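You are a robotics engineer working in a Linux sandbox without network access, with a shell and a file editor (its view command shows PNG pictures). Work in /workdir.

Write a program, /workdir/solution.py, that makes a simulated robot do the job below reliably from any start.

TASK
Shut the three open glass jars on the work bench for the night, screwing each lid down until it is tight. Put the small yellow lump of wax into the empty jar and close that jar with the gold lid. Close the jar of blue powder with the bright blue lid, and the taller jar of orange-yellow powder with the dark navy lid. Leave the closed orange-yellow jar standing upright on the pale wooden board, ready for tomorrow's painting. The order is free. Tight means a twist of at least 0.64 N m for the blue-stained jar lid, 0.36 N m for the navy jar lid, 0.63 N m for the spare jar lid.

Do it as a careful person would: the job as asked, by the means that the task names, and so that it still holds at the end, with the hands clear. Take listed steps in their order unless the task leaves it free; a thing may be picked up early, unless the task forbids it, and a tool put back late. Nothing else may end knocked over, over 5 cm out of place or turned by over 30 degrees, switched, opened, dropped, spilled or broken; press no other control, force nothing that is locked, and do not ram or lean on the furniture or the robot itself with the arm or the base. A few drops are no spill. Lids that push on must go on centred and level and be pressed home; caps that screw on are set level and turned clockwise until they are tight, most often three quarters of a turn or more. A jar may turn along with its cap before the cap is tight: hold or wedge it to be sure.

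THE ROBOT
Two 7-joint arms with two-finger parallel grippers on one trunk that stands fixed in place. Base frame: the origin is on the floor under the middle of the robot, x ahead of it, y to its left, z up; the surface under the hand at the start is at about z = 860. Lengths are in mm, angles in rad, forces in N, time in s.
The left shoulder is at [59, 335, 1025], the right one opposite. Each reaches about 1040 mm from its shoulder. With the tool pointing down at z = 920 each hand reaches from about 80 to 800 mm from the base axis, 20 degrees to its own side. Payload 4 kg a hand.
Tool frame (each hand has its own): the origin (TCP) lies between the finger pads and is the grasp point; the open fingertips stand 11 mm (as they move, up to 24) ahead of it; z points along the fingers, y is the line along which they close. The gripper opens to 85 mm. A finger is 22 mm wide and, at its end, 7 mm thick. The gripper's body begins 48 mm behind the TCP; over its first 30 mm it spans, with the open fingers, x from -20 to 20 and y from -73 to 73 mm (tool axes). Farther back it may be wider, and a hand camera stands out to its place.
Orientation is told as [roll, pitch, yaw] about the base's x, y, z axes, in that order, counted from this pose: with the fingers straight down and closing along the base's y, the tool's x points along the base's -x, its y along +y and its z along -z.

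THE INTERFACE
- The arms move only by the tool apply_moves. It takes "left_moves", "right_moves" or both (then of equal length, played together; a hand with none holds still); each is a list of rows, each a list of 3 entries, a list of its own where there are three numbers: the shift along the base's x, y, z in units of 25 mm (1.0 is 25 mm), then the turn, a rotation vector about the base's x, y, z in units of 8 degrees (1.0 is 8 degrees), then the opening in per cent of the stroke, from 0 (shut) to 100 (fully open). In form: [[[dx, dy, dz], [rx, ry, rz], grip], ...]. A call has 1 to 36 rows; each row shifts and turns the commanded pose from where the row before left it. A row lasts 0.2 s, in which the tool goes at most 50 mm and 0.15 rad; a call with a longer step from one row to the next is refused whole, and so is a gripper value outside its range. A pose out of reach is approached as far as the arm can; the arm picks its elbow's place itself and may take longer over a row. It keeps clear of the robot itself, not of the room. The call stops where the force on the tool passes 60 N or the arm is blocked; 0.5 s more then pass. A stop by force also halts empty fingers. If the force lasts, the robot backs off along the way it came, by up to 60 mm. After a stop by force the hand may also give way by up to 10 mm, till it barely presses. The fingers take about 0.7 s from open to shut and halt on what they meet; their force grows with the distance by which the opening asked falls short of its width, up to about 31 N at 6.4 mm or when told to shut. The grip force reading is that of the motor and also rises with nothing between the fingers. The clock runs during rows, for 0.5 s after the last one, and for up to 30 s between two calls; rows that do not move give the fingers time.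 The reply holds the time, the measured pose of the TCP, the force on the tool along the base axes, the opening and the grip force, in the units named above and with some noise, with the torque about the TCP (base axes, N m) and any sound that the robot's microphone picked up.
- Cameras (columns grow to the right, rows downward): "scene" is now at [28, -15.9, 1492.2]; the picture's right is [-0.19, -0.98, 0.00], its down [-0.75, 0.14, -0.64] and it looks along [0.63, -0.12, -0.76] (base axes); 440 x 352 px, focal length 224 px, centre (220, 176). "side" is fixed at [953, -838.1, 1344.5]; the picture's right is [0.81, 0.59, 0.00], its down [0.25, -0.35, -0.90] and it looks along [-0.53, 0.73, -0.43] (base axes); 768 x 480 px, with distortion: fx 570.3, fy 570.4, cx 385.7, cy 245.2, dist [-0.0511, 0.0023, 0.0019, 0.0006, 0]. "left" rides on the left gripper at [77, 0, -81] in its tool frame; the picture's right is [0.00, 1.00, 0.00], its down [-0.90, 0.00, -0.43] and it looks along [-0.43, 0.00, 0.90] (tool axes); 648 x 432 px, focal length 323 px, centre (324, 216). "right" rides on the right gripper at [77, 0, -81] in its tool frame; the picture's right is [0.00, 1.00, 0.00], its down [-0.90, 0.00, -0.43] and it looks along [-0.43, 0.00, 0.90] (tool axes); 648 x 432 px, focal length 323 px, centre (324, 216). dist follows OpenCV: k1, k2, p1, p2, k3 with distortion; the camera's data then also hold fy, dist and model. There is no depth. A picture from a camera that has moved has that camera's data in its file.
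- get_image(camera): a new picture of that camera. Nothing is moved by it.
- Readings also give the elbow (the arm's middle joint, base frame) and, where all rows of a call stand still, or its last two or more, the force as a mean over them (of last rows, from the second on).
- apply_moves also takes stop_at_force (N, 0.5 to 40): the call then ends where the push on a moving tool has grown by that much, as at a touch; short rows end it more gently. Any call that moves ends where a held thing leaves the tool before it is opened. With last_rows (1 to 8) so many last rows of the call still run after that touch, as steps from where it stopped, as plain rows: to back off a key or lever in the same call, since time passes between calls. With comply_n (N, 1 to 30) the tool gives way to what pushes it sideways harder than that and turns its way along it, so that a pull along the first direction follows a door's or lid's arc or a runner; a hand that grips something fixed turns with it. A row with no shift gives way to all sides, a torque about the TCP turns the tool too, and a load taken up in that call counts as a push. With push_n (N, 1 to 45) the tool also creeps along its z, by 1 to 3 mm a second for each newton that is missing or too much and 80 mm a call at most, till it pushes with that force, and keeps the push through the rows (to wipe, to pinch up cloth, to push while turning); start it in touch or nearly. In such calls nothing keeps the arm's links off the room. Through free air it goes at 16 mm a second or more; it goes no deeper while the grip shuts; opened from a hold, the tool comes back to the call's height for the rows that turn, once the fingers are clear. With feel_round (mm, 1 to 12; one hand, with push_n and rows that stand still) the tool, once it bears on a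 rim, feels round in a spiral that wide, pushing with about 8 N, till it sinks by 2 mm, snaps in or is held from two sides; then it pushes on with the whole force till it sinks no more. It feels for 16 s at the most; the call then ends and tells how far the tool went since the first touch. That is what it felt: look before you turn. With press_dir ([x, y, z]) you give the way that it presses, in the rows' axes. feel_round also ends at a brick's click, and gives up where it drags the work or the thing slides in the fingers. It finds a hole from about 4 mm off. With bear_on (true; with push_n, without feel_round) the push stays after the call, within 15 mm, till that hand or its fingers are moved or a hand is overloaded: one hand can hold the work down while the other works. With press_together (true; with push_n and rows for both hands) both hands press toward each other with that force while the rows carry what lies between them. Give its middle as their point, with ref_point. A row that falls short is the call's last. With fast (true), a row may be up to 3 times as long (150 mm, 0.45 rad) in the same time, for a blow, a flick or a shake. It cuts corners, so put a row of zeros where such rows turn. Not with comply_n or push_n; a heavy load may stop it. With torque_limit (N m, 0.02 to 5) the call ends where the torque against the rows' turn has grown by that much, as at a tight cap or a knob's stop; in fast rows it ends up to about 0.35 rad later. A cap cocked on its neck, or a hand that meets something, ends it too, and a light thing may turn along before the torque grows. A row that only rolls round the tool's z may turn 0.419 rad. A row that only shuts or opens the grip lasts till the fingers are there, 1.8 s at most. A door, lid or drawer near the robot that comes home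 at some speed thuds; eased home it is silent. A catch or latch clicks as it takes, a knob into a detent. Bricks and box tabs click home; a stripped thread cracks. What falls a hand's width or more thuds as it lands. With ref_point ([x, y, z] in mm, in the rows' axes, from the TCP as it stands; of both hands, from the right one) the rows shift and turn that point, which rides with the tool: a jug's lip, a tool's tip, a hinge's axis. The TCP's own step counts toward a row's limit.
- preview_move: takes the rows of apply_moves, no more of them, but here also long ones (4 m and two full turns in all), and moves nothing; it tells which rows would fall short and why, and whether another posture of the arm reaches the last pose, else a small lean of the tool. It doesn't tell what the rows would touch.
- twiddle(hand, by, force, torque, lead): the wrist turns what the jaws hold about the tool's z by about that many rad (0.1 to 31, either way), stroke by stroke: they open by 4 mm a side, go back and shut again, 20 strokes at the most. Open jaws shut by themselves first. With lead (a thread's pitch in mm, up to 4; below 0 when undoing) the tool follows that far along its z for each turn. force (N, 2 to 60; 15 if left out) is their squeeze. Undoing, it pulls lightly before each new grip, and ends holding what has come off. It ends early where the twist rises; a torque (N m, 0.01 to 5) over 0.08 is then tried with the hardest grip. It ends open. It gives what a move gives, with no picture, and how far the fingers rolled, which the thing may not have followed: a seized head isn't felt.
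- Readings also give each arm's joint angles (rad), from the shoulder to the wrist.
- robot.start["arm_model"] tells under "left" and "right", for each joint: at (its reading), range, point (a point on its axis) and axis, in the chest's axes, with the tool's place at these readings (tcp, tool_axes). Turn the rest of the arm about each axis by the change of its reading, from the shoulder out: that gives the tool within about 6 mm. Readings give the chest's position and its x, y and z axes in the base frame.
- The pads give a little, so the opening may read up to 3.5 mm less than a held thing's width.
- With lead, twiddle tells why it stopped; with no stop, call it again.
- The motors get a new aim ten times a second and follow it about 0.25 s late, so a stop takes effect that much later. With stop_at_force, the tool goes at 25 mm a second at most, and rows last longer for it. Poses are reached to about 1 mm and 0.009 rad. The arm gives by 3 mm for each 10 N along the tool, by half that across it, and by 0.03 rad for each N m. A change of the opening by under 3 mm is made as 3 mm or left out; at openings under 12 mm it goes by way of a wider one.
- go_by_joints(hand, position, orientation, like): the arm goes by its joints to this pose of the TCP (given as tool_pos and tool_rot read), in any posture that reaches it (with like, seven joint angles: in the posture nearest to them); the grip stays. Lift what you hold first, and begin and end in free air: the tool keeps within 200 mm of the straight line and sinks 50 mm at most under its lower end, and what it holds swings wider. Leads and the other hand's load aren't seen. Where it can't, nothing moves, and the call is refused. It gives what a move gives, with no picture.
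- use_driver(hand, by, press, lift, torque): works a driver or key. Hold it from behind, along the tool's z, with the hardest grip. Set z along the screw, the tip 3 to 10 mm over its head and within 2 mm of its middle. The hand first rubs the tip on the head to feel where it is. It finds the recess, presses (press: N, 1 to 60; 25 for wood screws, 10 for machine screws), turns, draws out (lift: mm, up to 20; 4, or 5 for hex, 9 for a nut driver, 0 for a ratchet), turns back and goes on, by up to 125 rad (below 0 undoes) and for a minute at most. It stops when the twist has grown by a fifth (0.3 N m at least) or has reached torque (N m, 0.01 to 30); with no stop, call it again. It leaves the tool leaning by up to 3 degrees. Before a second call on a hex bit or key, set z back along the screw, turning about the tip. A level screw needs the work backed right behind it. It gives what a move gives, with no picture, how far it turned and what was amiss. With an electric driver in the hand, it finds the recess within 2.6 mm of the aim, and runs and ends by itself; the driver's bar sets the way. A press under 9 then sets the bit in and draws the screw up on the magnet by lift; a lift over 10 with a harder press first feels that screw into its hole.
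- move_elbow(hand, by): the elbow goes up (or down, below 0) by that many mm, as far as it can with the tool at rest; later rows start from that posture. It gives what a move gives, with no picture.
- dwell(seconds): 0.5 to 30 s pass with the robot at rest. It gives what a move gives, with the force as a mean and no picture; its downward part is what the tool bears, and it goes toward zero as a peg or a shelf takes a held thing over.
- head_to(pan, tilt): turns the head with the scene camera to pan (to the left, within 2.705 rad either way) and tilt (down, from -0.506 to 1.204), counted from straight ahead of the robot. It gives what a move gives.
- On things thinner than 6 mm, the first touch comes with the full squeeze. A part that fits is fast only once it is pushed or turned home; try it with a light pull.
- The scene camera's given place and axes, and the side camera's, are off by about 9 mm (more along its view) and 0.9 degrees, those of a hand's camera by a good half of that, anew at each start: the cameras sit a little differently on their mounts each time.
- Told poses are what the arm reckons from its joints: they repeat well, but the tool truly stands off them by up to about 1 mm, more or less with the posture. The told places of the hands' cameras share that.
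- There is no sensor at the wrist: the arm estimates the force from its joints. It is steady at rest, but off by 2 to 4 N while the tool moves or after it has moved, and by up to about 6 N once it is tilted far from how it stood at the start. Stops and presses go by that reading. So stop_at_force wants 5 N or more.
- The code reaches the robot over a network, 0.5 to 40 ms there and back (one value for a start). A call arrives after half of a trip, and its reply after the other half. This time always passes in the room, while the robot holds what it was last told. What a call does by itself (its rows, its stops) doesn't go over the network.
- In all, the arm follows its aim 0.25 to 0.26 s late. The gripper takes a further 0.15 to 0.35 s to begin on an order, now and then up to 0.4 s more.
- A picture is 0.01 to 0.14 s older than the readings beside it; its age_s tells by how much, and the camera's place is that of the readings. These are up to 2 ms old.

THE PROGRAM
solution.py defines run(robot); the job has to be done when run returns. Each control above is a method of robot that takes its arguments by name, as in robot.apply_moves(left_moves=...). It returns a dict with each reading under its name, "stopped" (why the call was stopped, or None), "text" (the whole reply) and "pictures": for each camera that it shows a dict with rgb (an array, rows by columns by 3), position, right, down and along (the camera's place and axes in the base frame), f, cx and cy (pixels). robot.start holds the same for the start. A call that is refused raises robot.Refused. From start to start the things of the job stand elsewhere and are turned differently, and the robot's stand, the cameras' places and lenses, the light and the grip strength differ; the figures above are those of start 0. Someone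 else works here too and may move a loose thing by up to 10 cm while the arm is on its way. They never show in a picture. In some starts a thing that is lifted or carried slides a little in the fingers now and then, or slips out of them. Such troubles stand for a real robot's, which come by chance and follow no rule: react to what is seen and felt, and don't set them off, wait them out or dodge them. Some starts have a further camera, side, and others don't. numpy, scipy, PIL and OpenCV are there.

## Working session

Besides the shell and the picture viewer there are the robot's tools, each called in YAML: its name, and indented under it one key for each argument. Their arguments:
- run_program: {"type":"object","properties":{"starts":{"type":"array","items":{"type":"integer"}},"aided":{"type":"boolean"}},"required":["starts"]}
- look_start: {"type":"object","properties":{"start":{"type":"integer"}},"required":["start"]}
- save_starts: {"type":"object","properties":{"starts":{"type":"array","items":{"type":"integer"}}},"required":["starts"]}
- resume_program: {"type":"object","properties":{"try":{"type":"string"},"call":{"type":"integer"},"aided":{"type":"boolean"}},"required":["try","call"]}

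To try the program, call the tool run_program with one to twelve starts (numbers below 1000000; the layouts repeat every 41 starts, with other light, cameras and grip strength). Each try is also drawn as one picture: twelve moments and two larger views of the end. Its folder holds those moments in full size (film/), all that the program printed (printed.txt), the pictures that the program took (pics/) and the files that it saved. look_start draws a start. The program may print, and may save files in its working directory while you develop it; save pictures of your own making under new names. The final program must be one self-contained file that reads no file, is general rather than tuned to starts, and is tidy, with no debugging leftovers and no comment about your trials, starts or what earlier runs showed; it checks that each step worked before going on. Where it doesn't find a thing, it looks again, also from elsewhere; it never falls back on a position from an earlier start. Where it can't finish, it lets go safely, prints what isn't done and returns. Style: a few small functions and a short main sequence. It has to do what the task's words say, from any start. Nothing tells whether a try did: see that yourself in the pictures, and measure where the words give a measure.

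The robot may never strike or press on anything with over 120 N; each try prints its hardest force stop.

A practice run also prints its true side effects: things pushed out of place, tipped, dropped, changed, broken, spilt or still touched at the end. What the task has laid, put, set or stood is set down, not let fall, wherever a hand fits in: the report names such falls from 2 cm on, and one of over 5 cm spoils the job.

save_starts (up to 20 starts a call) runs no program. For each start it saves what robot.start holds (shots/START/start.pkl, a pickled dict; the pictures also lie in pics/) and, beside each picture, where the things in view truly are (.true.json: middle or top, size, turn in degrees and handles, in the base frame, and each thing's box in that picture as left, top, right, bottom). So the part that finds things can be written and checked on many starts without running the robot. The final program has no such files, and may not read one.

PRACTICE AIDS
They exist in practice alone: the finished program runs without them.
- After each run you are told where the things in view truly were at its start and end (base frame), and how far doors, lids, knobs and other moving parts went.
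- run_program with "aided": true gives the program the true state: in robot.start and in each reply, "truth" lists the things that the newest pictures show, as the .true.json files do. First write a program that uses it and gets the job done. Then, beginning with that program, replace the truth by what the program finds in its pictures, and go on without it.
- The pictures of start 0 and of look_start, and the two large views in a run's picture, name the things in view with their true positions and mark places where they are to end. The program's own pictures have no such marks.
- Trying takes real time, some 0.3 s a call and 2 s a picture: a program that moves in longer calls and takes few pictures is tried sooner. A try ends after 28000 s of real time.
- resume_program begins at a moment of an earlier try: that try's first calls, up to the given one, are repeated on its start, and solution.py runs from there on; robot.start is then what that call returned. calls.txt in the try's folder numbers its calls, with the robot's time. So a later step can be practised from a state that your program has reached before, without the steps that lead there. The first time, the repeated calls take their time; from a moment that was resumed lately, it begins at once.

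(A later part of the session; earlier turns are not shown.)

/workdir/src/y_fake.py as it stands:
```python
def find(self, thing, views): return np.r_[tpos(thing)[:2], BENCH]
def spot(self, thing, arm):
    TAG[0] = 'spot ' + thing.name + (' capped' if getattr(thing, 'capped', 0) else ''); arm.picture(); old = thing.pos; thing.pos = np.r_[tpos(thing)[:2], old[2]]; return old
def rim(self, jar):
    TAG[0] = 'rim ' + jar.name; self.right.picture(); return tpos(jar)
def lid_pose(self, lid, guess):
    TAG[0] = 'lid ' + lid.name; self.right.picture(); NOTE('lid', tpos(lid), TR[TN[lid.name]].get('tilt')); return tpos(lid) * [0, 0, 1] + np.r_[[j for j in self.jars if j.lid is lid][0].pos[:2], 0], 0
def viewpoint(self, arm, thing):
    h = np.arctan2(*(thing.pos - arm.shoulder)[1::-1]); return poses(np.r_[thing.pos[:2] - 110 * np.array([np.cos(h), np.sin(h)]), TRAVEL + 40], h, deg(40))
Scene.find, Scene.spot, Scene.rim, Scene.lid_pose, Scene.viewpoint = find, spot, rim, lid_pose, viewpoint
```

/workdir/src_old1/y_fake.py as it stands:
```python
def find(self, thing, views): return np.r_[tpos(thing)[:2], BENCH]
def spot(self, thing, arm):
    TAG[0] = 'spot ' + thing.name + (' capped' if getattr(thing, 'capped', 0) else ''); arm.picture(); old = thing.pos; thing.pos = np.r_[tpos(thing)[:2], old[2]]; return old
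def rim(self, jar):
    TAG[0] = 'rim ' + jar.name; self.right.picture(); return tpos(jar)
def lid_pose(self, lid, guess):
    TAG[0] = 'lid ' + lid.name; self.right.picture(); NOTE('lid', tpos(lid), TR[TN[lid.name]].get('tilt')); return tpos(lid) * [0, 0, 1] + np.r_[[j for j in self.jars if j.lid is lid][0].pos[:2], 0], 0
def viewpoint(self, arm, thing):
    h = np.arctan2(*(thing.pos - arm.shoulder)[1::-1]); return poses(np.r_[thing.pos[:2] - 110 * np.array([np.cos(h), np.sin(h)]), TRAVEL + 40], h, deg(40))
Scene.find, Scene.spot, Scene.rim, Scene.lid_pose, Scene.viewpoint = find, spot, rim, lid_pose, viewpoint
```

```bash
cd /workdir; ls; cat mk.sh; wc -l src/*; cat src/d_plan.py
```

```text
__pycache__
an.py
an2.py
an3.py
base.py
bd.py
cal.py
ck.py
cov.py
dev.py
ds.py
e1.py
e2.py
e3.py
e4.py
e5.py
e6.py
e7.py
e8.py
el.py
ev.py
final_v030.py
g.py
hm.py
hull.py
lg.sh
ls.py
m1.py
m2.py
mk.sh
mont.py
mv.py
pics
pl.py
rt.py
runs
shots
solution.py
sp.py
src
src_old1
st.py
start0
sub.py
sv.py
t1.py
t2.py
t3.py
t4.py
t5.py
t6.py
t7.py
t8.py
t_rub.py
tab.py
tw.py
v
#!/bin/bash
cd /workdir/src
case $1 in
 fake) cat a_head.py b_arm.py c_see.py d_plan.py e_job.py z_truth.py y_fake.py > ../solution.py;;
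 log) cat a_head.py b_arm.py c_see.py d_plan.py e_job.py z_truth.py x_cmp.py > ../solution.py;;
 final) cat a_head.py b_arm.py c_see.py d_plan.py e_job.py > ../solution.py;;
esac
python -m py_compile ../solution.py && wc -l ../solution.py
   86 src/a_head.py
  181 src/b_arm.py
  212 src/c_see.py
  191 src/d_plan.py
  349 src/e_job.py
   22 src/x_cmp.py
   10 src/y_fake.py
   35 src/z_truth.py
 1086 total
# ---------------------------------------------------------------- the bench, and ways across it

class Scene:
    """The arms, the things of the job and a map of everything else."""

    def __init__(self, robot):
        readings = dict(robot.start)
        self.arms = self.left, self.right = [Arm(robot, side, readings) for side in ('left', 'right')]
        self.wax = Thing('wax', 8.5, 10, WAX_YELLOW)
        self.board = Thing('board', 86, 18, WOOD)
        self.jars = self.tall, self.blue, self.empty = (
            Jar('orange-yellow jar', 33.5, 116, ORANGE, lid=Thing('navy lid', 32, 10, NAVY), filled=80, tight=0.36),
            Jar('blue jar', 33.5, 86, BLUE, lid=Thing('bright blue lid', 31, 10, BLUE), filled=35, tight=0.64),
            Jar('empty jar', 33.5, 86, GREY, lid=Thing('gold lid', 31, 10, GOLD), tight=0.63))
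        self.loose = [self.board, *self.jars, *(jar.lid for jar in self.jars), self.wax]
        self.swings = itertools.cycle([0, 0.3, -0.3])
        self.room = self.on_bench = None

    def other(self, arm):
        return self.right if arm is self.left else self.left

    def survey(self):
        """Looks the bench over, each time from other angles, finds the things and maps the rest."""
        views, swing = [], next(self.swings)
        self.right.park()
        for arm in self.arms:
            pictures = []
            for station in shifted(arm.stations, heading=swing):
                with suppress(arm.robot.Refused):
                    arm.travel(station)
                pictures.append(arm.picture())
            arm.park()
            arm.mount = calibrate(pictures, arm.mount)
            views += [View(picture, arm.mount) for picture in pictures]
        heights, self.on_bench = carve(views)
        cells = MAP_CORNER + MAP_CELL[:2] * np.stack(np.indices(heights.shape), -1)
        for count, thing in enumerate(self.loose):
            thing.pos = self.find(thing, views, self.loose[:count])
            if thing.pos is not None:
                apart = distance(cells, thing.pos)
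                np.minimum(heights, thing.height - 2, out=heights, where=apart < 1.42 * thing.radius)
                heights[apart < thing.radius + 12] = 0
        free = heights[..., None] <= np.arange(0, 280, MAP_CELL[2])
        self.room = distance_transform_edt(free, sampling=MAP_CELL).astype('f4') - MAP_CELL[0] / 2

    def beside(self, thing, others):
        """Those of the others that cannot stand in one place with the thing."""
        return [other for other in others if other is not thing and other.pos is not None
                and self.board not in (thing, other) and {thing, other} != {self.wax, self.empty}]

    def find(self, thing, views, found):
        """Where on the whole bench a thing stands, if it is seen."""
        middle = np.r_[MAP_CORNER + MAP_SIZE / 2, BENCH if thing.pos is None else thing.pos[2]]
        pos, fit = locate(thing, views, middle, MAP_SIZE / 2 - 100, 1.5, self.beside(thing, found))
        return pos if fit > 0.3 else None

    def spot(self, thing, arm, least=0.45):
        """Looks for a thing from where the hand is; gives how far off its noted place it stood."""
        pos, fit = locate(thing, [arm.look()], thing.pos, 130, 1, self.beside(thing, self.loose))
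        if fit < least:
            raise Failed(f'the {thing.name} is not to be seen')
        shift, thing.pos = pos - thing.pos, pos
        return shift

    def see_lid(self, lid, guess):
        """Notes where the holding hand sees a lid over its jar, and gives the lid's lean."""
        middle, lean, agree = lid_outline(lid, self.right.look(), guess)
        if agree < 0.55:
            raise Failed(f'the {lid.name} is not over its jar')
        lid.pos = middle
        return lean

    def rim(self, jar):
        """Where exactly the held jar stands, as the holding hand sees it."""
        pos, fit = locate(jar, [self.right.look()], jar.pos, 12, 0.25)
        if fit < 0.45 or distance(pos, jar.pos) > 7:
            raise Failed(f'the {jar.name} is not held squarely')
        return pos

    def clearance(self, points, radii, ignore=(), other=None):
        """The least room between these spheres and the clutter, the things and the other hand."""
        cell = np.rint((points - np.r_[MAP_CORNER, BENCH + MAP_CELL[2] / 2]) / MAP_CELL).astype(int)
        room = self.room[tuple(np.moveaxis(np.clip(cell, 0, np.array(self.room.shape) - 1), -1, 0))]
        for thing in self.loose:
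            if thing not in ignore and thing.pos is not None:
                beside, over = distance(points, thing.pos) - thing.radius, points[..., 2] - thing.pos[2] - thing.height
                apart = np.where((beside > 0) & (over > 0), np.hypot(beside, over), np.maximum(beside, over))
                room = np.minimum(room, apart)
        if other is not None:
            for middle, radius in zip(*hand_spheres(other.pose() if other.load else other.stations[0], OPEN)):
                room = np.minimum(room, np.linalg.norm(points - middle, axis=-1) - radius)
        return (room - radii).min(-1)

    def cost(self, arm, path, gap, ignore=(), load=None):
        """How tight and awkward these paths of a hand are; load: points carried along with the tool."""
        room = self.clearance(*hand_spheres(path, gap), ignore, self.other(arm))
        if load is not None:
            room = np.minimum(room, 2 * self.clearance(path[..., None, :3] + load, 7, ignore, self.other(arm)))
        risk = np.exp(-room / 10)
        return 2 * risk.max(-1) + risk.mean(-1) + arm.strain(path)

    def approach_cost(self, arm, pose, gap, *ignore):
        return self.cost(arm, arm.way_down(pose), gap, ignore)

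    def plan_view(self, thing):
        """An arm and a pose from which its camera looks down at the thing."""
        heading, tilt = headings_by_tilts(25, 40, 55)
        views = poses(thing.pos, heading, tilt)
        views[:, :3] -= tool_axes(views) @ LOOKED_AT
        costs = [self.cost(arm, views[:, None], OPEN) + 0.1 * np.abs(heading) + tilt for arm in self.arms]
        side, best = cheapest(np.array(costs), f'see the {thing.name}')
        return self.arms[side], views[best]

    def plan_carry(self, jar, goal):
        """The arm and grasp that serve best both where a jar stands and where it is to go."""
        heading, tilt = headings_by_tilts(0, 15, 30, 42, 54, 65, 74)
        grasps = [jar_grasp(jar, pos, heading, tilt) for pos in (jar.pos, goal)]
        costs = [sum(self.approach_cost(arm, grasp, OPEN, jar) for grasp in grasps) + 0.3 * tilt for arm in self.arms]
        side, best = cheapest(np.array(costs), f'take the {jar.name}')
        return self.arms[side], grasps[0][best]

    def plan_wax(self):
        """The arm that is to move the wax, with its poses at the wax and in the jar's mouth."""
        heading, tilt = headings_by_tilts(0, 15)
        picks = drawn_back(poses(self.wax.pos, heading, tilt), 20 * np.sin(tilt), 29)
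        drops = poses(self.empty.pos + [0, 0, self.empty.height - 9], HEADINGS, 0)
        effort = 4 * tilt[:, None] + 0.2 * np.abs(heading[:, None] - HEADINGS)
        costs = [self.approach_cost(arm, picks, 30, self.wax)[:, None] + self.approach_cost(arm, drops, 20, self.empty)
                 + effort for arm in self.arms]
        side, pick, drop = cheapest(np.array(costs), 'take the wax')
        return self.arms[side], picks[pick], drops[drop]

    def plan_route(self, arm, goal):
        """Poses that bring the hand's load to just over the goal, low but clear of everything."""
        start, routes = arm.pose(), []
        aside = np.cross(goal[:3] - start[:3], [0, 0, 1]) / max(distance(start, goal), 1)
        lifts, shares, detours = (25, 35, 45, 60, 90, 115, 150), (0.1, 0.35, 0.65, 0.9), range(-280, 281, 40)
        for lift, share, detour in itertools.product(lifts, shares, detours):
            route = np.array([start, shifted(start + share * (goal - start), *aside * detour), goal])
            route[:, 2] = start[2] + lift
            route[1:, 2] = max(start[2] + lift, goal[2] + 25)
            routes.append(arm.in_reach(route))
        routes = np.array(routes)
        path = way(routes[:, :2], routes[:, 1:], 20).reshape(len(routes), -1, 5)
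        load = arm.load.outline() + arm.load.pos - start[:3]
        effort = path[..., 2].mean(1) / 50 + distance(routes[:, :2], routes[:, 1:]).sum(1) / 400
        # Should the load slip, it had better come down on bare bench.
        landing = (path[..., None, :3] + load) * [1, 1, 0] + [0, 0, BENCH]
        effort += 2 * np.mean(self.clearance(landing, 0, [arm.load]) < 3, 1)
        costs = self.cost(arm, path, arm.read('finger_gap'), [arm.load], load) + effort - effort.min()
        return routes[cheapest(costs, f'carry the {arm.load.name}')]

    def closing_cost(self, jar, spot, heading):
        """How well a jar at spot can be held from this heading and closed from above."""
        hold, turn = jar_grasp(jar, spot, heading, HOLD_TILT), poses(spot + [0, 0, jar.height + 6], heading, 0)
        turning = np.concatenate([way(shifted(turn, heading=STROKE), shifted(turn, heading=-STROKE), 5),
                                  way(turn, shifted(turn, z=40), 2)], -2)
        middles, radii = hand_spheres(hold, OPEN)
        near_trunk, near_lid = np.exp((170 - middles[..., 0].min(-1)) / 30), 0
        if not jar.capped and jar.lid.pos is not None:
            near_lid = np.exp((70 - (distance(middles, jar.lid.pos) - radii).min(-1)) / 15)
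        return (self.approach_cost(self.right, hold, OPEN, jar) + near_trunk + near_lid
                + self.cost(self.left, turning, OPEN, [jar, jar.lid]))

    def plan_spot(self, jar):
        """Where to close a jar: where it stands, or else on a free part of the bench nearby."""
        grid = itertools.product(range(340, 681, 20), range(90, 291, 20), [BENCH])
        spots = np.array([jar.pos, *grid])
        costs = self.closing_cost(jar, spots[:, None], HOLD_HEADINGS).min(1)
        room = self.clearance(spots[:, None] + jar.outline(), 1, [jar])
        on_bench = self.on_bench[tuple(((spots[:, :2] - [90, 0] - MAP_CORNER) / MAP_CELL[:2]).astype(int).T)]
        moving = 0.8 + distance(spots, jar.pos) / 600 + 3 * np.exp(-room / 12)
        costs[1:] += np.where(on_bench & (room > 5), moving, np.inf)[1:]
        if jar is self.empty and self.wax in self.loose:
            # One arm has to reach both the wax and the jar's mouth.
            farthest = [np.maximum(distance(spots, arm.shoulder), distance(self.wax.pos, arm.shoulder) - 70)
                        for arm in self.arms]
            costs += np.exp((np.min(farthest, 0) - 630) / 10)
        return spots[cheapest(costs, f'close the {jar.name}')]


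def headings_by_tilts(*degrees):
    return [grid.ravel() for grid in np.meshgrid(HEADINGS, deg(degrees))]


def cheapest(costs, purpose):
    if not costs.min() < 12:
        raise Failed(f'there is no room to {purpose}')
    return np.unravel_index(np.argmin(costs), costs.shape)
```

```bash
cd /workdir; cat src/e_*.py
```

```text
# ---------------------------------------------------------------- taking and setting down

def need(*things):
    for thing in things:
        if thing.pos is None:
            raise Failed(f'the {thing.name} was not found')


def inspect(scene, thing, least=0.45):
    """Looks down at a thing and notes where it is; gives the arm that looks."""
    arm, pose = scene.plan_view(thing)
    scene.other(arm).park()
    arm.travel(pose)
    scene.spot(thing, arm, least)
    return arm


def confirm(scene, arm, thing):
    """Checks that a thing is still about where it was noted; gives how far off it stands."""
    shift = scene.spot(thing, arm)
    if np.linalg.norm(shift) > 12:
        raise Failed(f'the {thing.name} has been moved')
    return shift


def approach(scene, arm, thing, pose, opening=OPEN):
    """Brings the open fingers to the pose, looking at the thing twice on the way."""
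    if scene.other(arm).load is None:
        scene.other(arm).park()
    arm.travel(arm.above(pose))
    pose = shifted(pose, *confirm(scene, arm, thing))
    arm.reach(arm.above(pose, NEAR))
    pose = shifted(pose, *confirm(scene, arm, thing))
    if opening != arm.opening:
        arm.jaws(opening)
    arm.reach(pose, step=5, stop_at_force=10)
    return pose


def grip(arm, thing, narrowest, widest):
    arm.width = arm.jaws(0)
    if not narrowest < arm.width < widest:
        raise Failed(f'the fingers missed the {thing.name}')
    arm.load, arm.taken_at = thing, arm.pose()


def check_load(arm):
    """Fails if the hand's load has slipped out, or down to a narrower part."""
    thing = arm.load
    if thing is None or arm.read('finger_gap') > arm.width - 1.6:
        return
    arm.width = arm.jaws(0)
    if arm.width < thing.radius:
        arm.load = thing.pos = None
        raise Failed(f'the {thing.name} slipped out of the fingers')
    if isinstance(thing, Jar):
        thing.pos, arm.taken_at = thing.pos - [0, 0, 35], shifted(arm.taken_at, z=35)
        raise Failed(f'the {thing.name} slid down in the fingers')


def carry(arm, *waypoints):
    """Moves the hand's load along and checks the hold; on a jar often, as one that slid down drags things along."""
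    stride = 40 if isinstance(arm.load, Jar) else np.inf
    for goal in waypoints:
        for pose in way(arm.pose(), goal, int(distance(arm.pose(), goal) / stride) + 2)[1:]:
            before = arm.pose()
            try:
                arm.reach(pose, step=22)
            finally:
                arm.load.pos = arm.load.pos + (arm.pose() - before)[:3]
                check_load(arm)


def bring(scene, arm, goal):
    """Carries the hand's load to just over the goal."""
    carry(arm, *scene.plan_route(arm, goal), arm.in_reach(shifted(goal, z=20)))


def let_go(arm):
    arm.load = None
    if arm.opening != OPEN:
        arm.jaws(min(OPEN, 2 * arm.read('finger_gap') + 5))
    arm.rise()
    if arm.opening != OPEN:
        arm.jaws(OPEN)


def set_down(scene, arm):
    """Lowers the hand's load until the bench or the board bears it, and lets go."""
    thing, board = arm.load, scene.board
    on_bench = shifted(arm.pose(), z=BENCH - thing.pos[2])
    arm.move(shifted(on_bench, z=-40), step=3, stop_at_force=6)
    raised = arm.pose()[2] > on_bench[2] + board.height / 2
    on_board = raised and board.pos is not None and distance(thing.pos, board.pos) < 65
    thing.pos = np.r_[thing.pos[:2], BENCH + on_board * board.height]
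    let_go(arm)


def free_hands(scene):
    """Puts back whatever the hands hold and takes them out of the way."""
    for arm in scene.arms:
        with suppress(Failed, arm.robot.Refused):
            check_load(arm)
            if arm.load is not None and distance(arm.pose(), arm.taken_at) > 10:
                bring(scene, arm, arm.taken_at)
        with suppress(Failed, arm.robot.Refused):
            if arm.load is not None:
                set_down(scene, arm)
            let_go(arm)
            arm.park()


def move_jar(scene, jar, goal):
    arm, pose = scene.plan_carry(jar, goal)
    pose = approach(scene, arm, jar, pose)
    grip(arm, jar, 64, 70)
    if jar.home is None:
        jar.home = jar.pos
    bring(scene, arm, shifted(pose, *(goal - jar.pos)))
    set_down(scene, arm)
    scene.spot(jar, arm)


def make_room(scene, jar):
    """Has the jar stand where both hands can work on it."""
    spot = scene.plan_spot(jar)
    if distance(spot, jar.pos) > 5:
        move_jar(scene, jar, spot)


# ---------------------------------------------------------------- closing a jar

def hold(scene, jar):
    """Holds the jar on the bench with the right hand; gives the hand's heading."""
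    make_room(scene, jar)
    heading = HOLD_HEADINGS[cheapest(scene.closing_cost(jar, jar.pos, HOLD_HEADINGS), f'hold the {jar.name}')]
    approach(scene, scene.right, jar, jar_grasp(jar, jar.pos, heading, HOLD_TILT))
    grip(scene.right, jar, 64, 70)
    jar.pos = scene.rim(jar)
    return heading


def take_lid(scene, lid, heading):
    left, picks = scene.left, poses(lid.pos + [0, 0, LID_GRASP], HEADINGS, 0)
    costs = scene.approach_cost(left, picks, OPEN, lid) + 0.2 * np.abs(HEADINGS - heading)
    left.move(approach(scene, left, lid, picks[cheapest(costs, f'take the {lid.name}')]))
    grip(left, lid, 2 * lid.radius - 3.5, 2 * lid.radius + 2)


def level(lean, within=2.5):
    return np.linalg.norm(lean) < deg(within)


def line_up(scene, lid, lean, target):
    """Steers the held lid until the holding hand sees it level, with its lower edge at the target."""
    for _ in range(4):
        turn = STILL if level(lean) else np.r_[-lean, 0]
        scene.left.play([((target - lid.pos) / 3, turn / 3)] * 3, ref_point=(lid.pos - scene.left.pose()[:3]).tolist())
        lean = scene.see_lid(lid, target)
        if distance(lid.pos, target) < 0.6 and level(lean):
            return


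def rub_in(arm):
    """Rubs the held lid over the rim in a widening spiral until it sinks."""
    share, on_rim = np.sqrt(np.linspace(0, 1, 41)), arm.pose()[2]
    for steps in np.diff(4.5 * share * np.exp(6j * np.pi * share)).reshape(-1, 2):
        arm.play([([step.real, step.imag, 0], STILL) for step in steps], push_n=6)
        if arm.pose()[2] < on_rim - 3.5:
            return


def lower_lid(scene, lid, seat):
    """Lowers the held lid until it touches, and rubs it in if it stays on the rim; gives its lean."""
    scene.left.play([([0, 0, -1.5], STILL)] * 11, stop_at_force=6)
    scene.left.play([(STILL, STILL)] * 4, push_n=5)
    lean = scene.see_lid(lid, seat)
    if level(lean) and lid.pos[2] > seat[2] + 1.8:
        rub_in(scene.left)
        lean = scene.see_lid(lid, seat)
    return lean


def set_lid_on(scene, jar, heading):
    """Sets the held lid level on the held jar and starts it on its thread."""
    left, lid = scene.left, jar.lid
    seat = jar.pos + [0, 0, jar.height - LID_SEAT]
    bring(scene, left, poses(seat + [0, 0, LID_GRASP], heading, 0))
    reckoned = lid.pos[2]
    lean = scene.see_lid(lid, lid.pos)
    # A camera that sees the lid too low has seen the rim too near, along its slanting line of sight.
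    # Any other difference comes from the lid sliding in the fingers.
    if -3.2 < (error := lid.pos[2] - reckoned) < 0.8:
        seat = drawn_back(poses(seat, heading, 0), 1.25 * error, error)[:3]
    for _ in range(3):
        line_up(scene, lid, lean, seat + [0, 0, 9])
        lean = lower_lid(scene, lid, seat)
        if level(lean) and lid.pos[2] < seat[2] + 1.8:
            left.load, jar.capped, jar.unturned = None, True, lid.pos[2]
            scene.loose.remove(lid)
            left.play([(STILL, [0, 0, -STROKE / 10])] * 10, push_n=5)
            return
        carry(left, shifted(left.pose(), z=12))
        high_side = np.array([-lean[1], lean[0], 0]) / max(np.linalg.norm(lean), deg(2))
        seat = seat + 1.6 * high_side
    raise Failed(f'the {lid.name} does not go on')


def twist(scene):
    return (scene.left.read('torque')[2] - scene.right.read('torque')[2]) / 2


def turn_lid(scene, jar, start):
    """Takes the lid anew and turns it clockwise for one stroke; gives the twists felt beyond the wanted one."""
    left = scene.left
    left.jaws(2 * jar.lid.radius + 12)
    left.reach(start)
    left.reach(start)                     # takes out what a long swing leaves over
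    slack, beyond = twist(scene), np.zeros(1)
    if not 2 * jar.lid.radius - 3.5 < left.jaws(0) < 2 * jar.lid.radius + 2:
        raise Failed(f'the fingers missed the {jar.lid.name}')
    left.play([(STILL, [0, 0, -0.05])] * 11, torque_limit=0.4)
    # The readings are noisy and may be off, so the stroke goes on until they lie well beyond.
    while np.maximum(beyond - 0.28, 0).sum() < 0.28 and left.pose()[3] > start[3] - 2 * STROKE:
        if left.play([(STILL, [0, 0, -0.035 if beyond[-1] else -0.05])] + [(STILL, STILL)] * 2):
            raise Failed(f'the hand was stopped on the {jar.lid.name}')
        beyond = np.append(beyond, max(twist(scene) - slack - jar.tight, 0))
    return beyond


def tighten(scene, jar, heading):
    """Turns the lid until its twist has stayed beyond the wanted one; gives the highest twist felt."""
    start = poses(np.r_[scene.left.pose()[:2], jar.pos[2] + jar.height + 7], heading + STROKE, 0)
    beyond = []
    for _ in range(3):
        beyond.extend(turn_lid(scene, jar, start))
        if sum(beyond) > 0.5:
            return jar.tight + max(beyond)
    raise Failed(f'the {jar.lid.name} does not get tight')


def close(scene, jar):
    need(jar, jar.lid)
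    left, heading = scene.left, hold(scene, jar)
    if jar.capped:
        over = poses(jar.pos + [0, 0, jar.height + 40], heading, 0)
        left.travel(left.above(over))
        left.reach(over)
    else:
        take_lid(scene, jar.lid, heading)
        set_lid_on(scene, jar, heading)
    felt = tighten(scene, jar, heading)
    left.jaws(OPEN)
    left.reach(shifted(left.pose(), z=35))
    lean = scene.see_lid(jar.lid, jar.pos + [0, 0, jar.height - LID_SEAT])
    if not (level(lean, within=3.5) and jar.lid.pos[2] < jar.unturned - 1.5):
        raise Failed(f'the {jar.lid.name} is not screwed down')
    print(f'The {jar.lid.name} is tight: {felt:.2f} N m felt, {jar.tight} N m wanted.')
    left.park()
    let_go(scene.right)
    scene.spot(jar, scene.right)


# ---------------------------------------------------------------- the job

def move_wax(scene, wax, jar):
    """Takes the wax off the bench and lets it go inside the jar's mouth."""
    arm, pick, drop = scene.plan_wax()
    pick = approach(scene, arm, wax, pick, opening=28)
    arm.move(shifted(pick, z=-12), step=1.5, stop_at_force=5)
    arm.move(shifted(arm.pose(), z=0.8))
    arm.jaws(19)
    arm.jaws(13)
    grip(arm, wax, 10, 21)
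    bring(scene, arm, drawn_back(drop, 60, 60))
    drop = shifted(drop, *confirm(scene, arm, jar))
    carry(arm, shifted(drop, z=50), shifted(drop, z=36))
    arm.move(drop, step=3, stop_at_force=6)
    arm.load = None
    arm.jaws(arm.read('finger_gap') + 4)
    arm.jaws(10)
    arm.reach(shifted(drop, z=45), step=10)
    arm.jaws(OPEN)


def put_wax_in(scene):
    wax, jar = scene.wax, scene.empty
    need(jar)
    if wax.pos is not None and distance(wax.pos, jar.pos) > jar.radius:
        make_room(scene, jar)
        move_wax(scene, wax, jar)
    wax.pos = jar.pos
    inspect(scene, wax)
    if distance(wax.pos, jar.pos) > jar.radius:
        raise Failed('the wax is not in the jar')
    scene.loose.remove(wax)


def put_back(scene, jar):
    need(jar)
    if jar.home is not None and distance(jar.pos, jar.home) > 20:
        move_jar(scene, jar, jar.home)


def on_board(scene, jar):
    """Looks at the board and tells whether the jar stands on it."""
    arm = inspect(scene, scene.board, least=0.3)
    if jar.pos[2] > BENCH:
        scene.spot(jar, arm)
    return jar.pos[2] > BENCH and distance(jar.pos, scene.board.pos) < 30


def put_on_board(scene, jar):
    need(jar, scene.board)
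    if not on_board(scene, jar):
        move_jar(scene, jar, scene.board.pos + [0, 0, scene.board.height])
        if not on_board(scene, jar):
            raise Failed(f'the {jar.name} is not well on the board')


def attempt(scene, task, step, *arguments):
    """Runs a step; after a failure it frees the hands, looks the bench over and starts the step anew."""
    for failures in range(7):
        try:
            if failures or scene.room is None:
                scene.survey()
            step(scene, *arguments)
            return True
        except (Failed, scene.left.robot.Refused) as trouble:
            print(f'While trying to {task}: {trouble}.')
            free_hands(scene)
    print(f'Not done: {task}.')
    return False


def run(robot):
    scene = Scene(robot)
    tall, blue, empty = scene.jars
    attempt(scene, 'close the orange-yellow jar', close, tall)
    attempt(scene, 'stand the orange-yellow jar on the board', put_on_board, tall)
    if attempt(scene, 'put the wax into the empty jar', put_wax_in):
        attempt(scene, 'close the jar with the wax', close, empty)
    else:
        print('Not done: close the jar with the wax.')
    attempt(scene, 'put the jar with the wax back', put_back, empty)
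    attempt(scene, 'close the blue jar', close, blue)
    attempt(scene, 'put the blue jar back', put_back, blue)
    attempt(scene, 'leave the orange-yellow jar on the board', put_on_board, tall)
    free_hands(scene)
```

```bash
cd /workdir; cat src/a_head.py src/b_arm.py; cat sub.py
```

```text
"""Puts the wax into the empty jar, screws the three jars shut and stands the tall one on the board.

The hand cameras survey the bench first. Each jar is then brought to a place that both arms reach,
held by the right hand and closed by the left one, and carried back, or on to the board.
A pose is [x, y, z, heading, tilt]: the fingers close level, and lean by tilt from straight down
toward the heading, which is also the side that the hand's camera is on. Units: mm, rad, N.
"""
import itertools
from contextlib import suppress
from dataclasses import dataclass

import cv2
import numpy as np
from scipy.ndimage import distance_transform_edt
from scipy.optimize import least_squares
from scipy.spatial.transform import Rotation

BENCH = 860.0
TRAVEL = BENCH + 210                      # the tool's height between tasks
NEAR = 70.0                               # height over a grasp from which the last look is taken
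OPEN = 85.0
UPPER_ARM, FOREARM, HAND = 421.0, 314.0, 310.0
REACH = 708.0                             # from shoulder to wrist, with the elbow still bent
LID_GRASP, LID_SEAT = 19.5, 4.7           # a lid's lower edge lies this far under the tool, and under the rim
LOOKED_AT = np.array([-84, 0, 256])       # a point in the middle of a hand camera's picture, in tool axes
MAP_CORNER, MAP_SIZE = np.array([100.0, -800.0]), np.array([1100, 1500])
MAP_CELL = np.array([4.0, 4.0, 8.0])
deg = np.radians
HEADINGS = deg(np.arange(-140, 141, 10))
HOLD_HEADINGS, HOLD_TILT = deg(np.arange(15, 91, 7.5)), deg(77)
STROKE = 0.8                              # the turning hand swings this far to either side
STILL = np.zeros(3)

# Viewpoints of the left hand (x, y, height, heading and tilt in degrees); the first is its rest.
STATIONS = [(370, 400, 340, -10, 28), (540, 380, 310, -5, 50), (660, 300, 290, -75, 55),
            (740, 120, 280, -10, 40), (580, 90, 300, 35, 45), (430, 120, 310, -85, 45),
            (290, 110, 330, 0, 5), (400, 200, 250, 70, 15)]

# Colours as ranges of hue, saturation and brightness, the bench being white.
GOLD = (38, 0.38, 0.3), (56, 1, 2)
WAX_YELLOW = (42, 0.24, 0.3), (62, 1, 2)
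ORANGE = (24, 0.55, 0.3), (40, 1, 2)
BLUE = (222, 0.45, 0.5), (252, 1, 2)
NAVY = (220, 0.2, 0.08), (255, 1, 0.63)
WOOD = (20, 0.11, 0.8), (64, 0.5, 2)
GREY = (0, 0, 0.3), (360, 0.15, 0.9)
COLOURLESS = (0, 0, 0.2), (360, 0.22, 2)


class Failed(Exception):
    """A step did not work out."""


@dataclass(eq=False)
class Thing:
    name: str
    radius: float
    height: float
    colour: tuple
    pos: np.ndarray = None                # the middle of its foot

    def outline(self):
        """Points round its foot, waist and top, from the middle of its foot."""
        return np.vstack([circle(self.radius, z, 12) for z in np.linspace(0, self.height, 3)])


@dataclass(eq=False)
class Jar(Thing):
    lid: Thing = None
    filled: float = 0.0                   # height of the powder
    tight: float = 0.0                    # twist that the lid needs, N m
    capped: bool = False
    unturned: float = 0.0                 # height at which the lid was seen before it was turned
    home: np.ndarray = None               # where it was first taken from


def circle(radius, z, count):
    angles = np.linspace(0, 2 * np.pi, count, endpoint=False)
    return np.c_[radius * np.cos(angles), radius * np.sin(angles), np.full(count, z)]


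def distance(a, b):
    """Distance as seen from above."""
    return np.linalg.norm(np.asarray(a)[..., :2] - np.asarray(b)[..., :2], axis=-1)


# ---------------------------------------------------------------- poses and arms

def poses(pos, heading, tilt):
    pos = np.asarray(pos, float)
    return np.stack(np.broadcast_arrays(*np.moveaxis(pos, -1, 0), heading, tilt), -1)


def shifted(pose, x=0.0, y=0.0, z=0.0, heading=0.0):
    return pose + np.stack(np.broadcast_arrays(x, y, z, heading, 0), -1)


def euler(order, *angles):
    angles = np.stack(np.broadcast_arrays(*angles), -1)
    return Rotation.from_euler(order, angles.reshape(-1, 3)).as_matrix().reshape(*angles.shape, 3)


def tool_axes(pose):
    return euler('ZYZ', pose[..., 3], np.pi - pose[..., 4], np.pi)


def drawn_back(pose, back, rise):
    return shifted(pose, -back * np.cos(pose[..., 3]), -back * np.sin(pose[..., 3]), rise)


def way(start, end, count=6):
    return np.linspace(start, end, count, axis=-2)


def jar_grasp(jar, pos, heading, tilt):
    """The pose that takes a jar standing at pos just below its shoulder."""
    pose = poses(pos, heading, tilt)
    lean = np.sin(pose[..., 4])
    pose[..., 2] += jar.height - 32 - 7 * lean
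    pose[..., :3] -= (8 - 4 * lean)[..., None] * tool_axes(pose)[..., 2]
    return pose


def hand_spheres(pose, gap):
    """Middles and radii of spheres that enclose the hand, its camera and the wrist."""
    pairs = [(0, gap / 2 + 3, 6, 11), (0, gap / 2 + 6, -14, 12), (0, gap / 2 + 10, -42, 21),
             (0, 50, -72, 23), (0, 18, -72, 25), (57, 22, -148, 30)]
    single = [(79, 0, -95, 22), (-40, 0, -99, 22), (0, 0, -115, 39), (0, 0, -155, 41)]
    single += [(0, 0, z, 48) for z in (-200, -250, -300)]
    spheres = np.vstack([pairs, np.multiply(pairs, [1, -1, 1, 1]), single])
    return pose[..., None, :3] + spheres[:, :3] @ tool_axes(pose).swapaxes(-1, -2), spheres[:, 3]


class Arm:
    """One arm with its gripper and camera. Both arms share the newest readings."""

    def __init__(self, robot, side, readings):
        self.robot, self.side, self.readings = robot, side, readings
        self.sign = 1 if side == 'left' else -1
        self.shoulder = np.add(readings['chest position'], [60, 333 * self.sign, 0])
        self.stations = np.array([[x, y * self.sign, BENCH + z, deg(heading) * self.sign, deg(tilt)]
                                  for x, y, z, heading, tilt in STATIONS])
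        self.mount = np.zeros(6)          # how the camera sits off its told place
        self.opening = OPEN
        self.load = self.taken_at = self.width = None

    def call(self, control, **arguments):
        reply = getattr(self.robot, control)(**arguments)
        self.readings.update(reply)
        return reply

    def read(self, name):
        return np.array(self.readings[f'{self.side}_{name}'])

    def axes(self):
        return Rotation.from_euler('xyz', self.read('tool_rot')).as_matrix() * [-1, 1, -1]

    def pose(self):
        _, closing, along = self.axes().T
        heading = np.arctan2(closing[0], -closing[1])
        ahead = along[0] * np.cos(heading) + along[1] * np.sin(heading)
        return poses(self.read('tool_pos'), heading, np.arctan2(ahead, -along[2]))

    def wrist(self, pose):
        return pose[..., :3] - HAND * tool_axes(pose)[..., 2] - self.shoulder

    def in_reach(self, pose):
        """The pose, drawn in toward the shoulder where the arm would be stretched."""
        x, y, z = np.moveaxis(self.wrist(pose), -1, 0)
        excess = np.maximum(1 - np.sqrt(np.maximum(REACH ** 2 - z ** 2, 0)) / np.hypot(x, y), 0)
        return shifted(pose, -excess * x, -excess * y)

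    def above(self, pose, rise=None):
        """The pose, at travelling height or higher by rise, from which the hand approaches this one."""
        rise = np.maximum(TRAVEL - pose[..., 2], 0) if rise is None else rise
        return self.in_reach(drawn_back(pose, rise * np.tan(0.4 * pose[..., 4]), rise))

    def way_down(self, pose):
        near = self.above(pose, NEAR)
        return np.concatenate([way(self.above(pose), near, 3), way(near, pose, 4)], -2)

    def joints(self, pose):
        """Joint angles for these poses, with the elbow up."""
        wrist = self.wrist(pose)
        reach, bearing = np.linalg.norm(wrist, axis=-1), np.arctan2(wrist[..., 1], wrist[..., 0])
        elbow = np.arccos(np.clip((reach ** 2 - UPPER_ARM ** 2 - FOREARM ** 2) / (2 * UPPER_ARM * FOREARM), -1, 1))
        raised = np.arctan2(FOREARM * np.sin(elbow), UPPER_ARM + FOREARM * np.cos(elbow))
        lift = np.arccos(wrist[..., 2] / reach) - raised
        hand = euler('YZY', -lift - elbow, pose[..., 3] - bearing, np.pi - pose[..., 4])
        way_round = np.where(hand[..., 0, 2] < 0, -1, 1)
        twist = np.arctan2(way_round * hand[..., 1, 2], way_round * hand[..., 0, 2])
        bend = way_round * np.arccos(np.clip(hand[..., 2, 2], -1, 1))
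        roll = np.arctan2(way_round * hand[..., 2, 1], -way_round * hand[..., 2, 0])
        return np.stack([-self.sign * bearing, lift, 0 * lift, elbow, self.sign * twist, bend, self.sign * roll], -1)

    def strain(self, path):
        """How awkward these paths are for the arm; infinite where it cannot follow them."""
        angles = np.abs(self.joints(path))
        spare = np.stack([1.6 - angles[..., 0], angles[..., 3] - 0.42, 2.5 - angles[..., 3],
                          1.98 - angles[..., 5], 2.9 - angles[..., 6]]).min((0, -1))
        wrist_askew = (np.sin(angles[..., 4]) ** 2 * np.exp(-angles[..., 5] / 0.5)).max(-1)
        return np.where(spare > 0, 0.5 * np.exp(-np.abs(spare) / 0.15) + 0.5 * wrist_askew, np.inf)

    def play(self, rows, **options):
        """Plays rows of (shift in mm, rotation vector); tells why it stopped early, if it did."""
        rows = [[list(np.divide(shift, 25)), list(np.divide(turn, deg(8))), 100 * self.opening / OPEN]
                for shift, turn in rows]
        for first in range(0, len(rows), 36):
            stopped = self.call('apply_moves', **{f'{self.side}_moves': rows[first:first + 36]}, **options)['stopped']
            if stopped:
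                return stopped

    def move(self, goal, step=30, **options):
        """Goes straight toward the goal; tells why it stopped early, if it did."""
        start = self.pose()
        change = goal - start
        count = int(max(np.linalg.norm(change[:3]) / step, np.abs(change[3:]).sum() / 0.1)) + 1
        axes = tool_axes(way(start, goal, count + 1))
        axes[0] = self.axes()
        turns = Rotation.from_matrix(axes[1:] @ axes[:-1].swapaxes(1, 2)).as_rotvec()
        return self.play([(change[:3] / count, turn) for turn in turns], **options)

    def reach(self, goal, step=30, **options):
        """Goes straight to the goal, and fails if it does not get there."""
        stopped = self.move(goal, step, **options)
        if stopped or np.linalg.norm(self.pose()[:3] - goal[:3]) > 10:
            raise Failed(f'the {self.side} hand did not get through ({stopped or "out of reach"})')

    def rise(self):
        if self.pose()[2] < TRAVEL - NEAR - 10:
            self.move(self.above(self.pose(), NEAR))
        if self.pose()[2] < TRAVEL - 10:
            self.move(self.above(self.pose()))

    def swing(self, goal):
        angles = Rotation.from_matrix(tool_axes(goal) * [-1, 1, -1]).as_euler('xyz')
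        reply = self.call('go_by_joints', hand=self.side, position=goal[:3].tolist(), orientation=angles.tolist(),
                          like=self.joints(goal).tolist())
        if reply['stopped']:
            raise Failed(f'the {self.side} arm was stopped ({reply["stopped"]})')

    def travel(self, goal):
        """Goes to a pose at travelling height or higher, in two legs if the arm finds no way in one."""
        self.rise()
        try:
            self.swing(goal)
        except self.robot.Refused:
            self.swing((self.pose() + goal) / 2)
            self.swing(goal)

    def park(self):
        if np.linalg.norm((self.pose() - self.stations[0]) * [1, 1, 1, 100, 100]) > 20:
            self.travel(self.stations[0])

    def jaws(self, opening):
        """Opens or shuts the fingers and gives the gap that results."""
        self.opening = float(opening)
        self.play([(STILL, STILL)] * 3)
        return self.read('finger_gap')

    def picture(self):
        return self.robot.get_image(camera=self.side)['pictures'][self.side]

    def look(self):
        return View(self.picture(), self.mount)


def sub(path, pairs):
    s=open(path).read()
    for a,b in pairs:
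        assert s.count(a)==1,(path,a,s.count(a))
        s=s.replace(a,b)
    open(path,'w').write(s)
```

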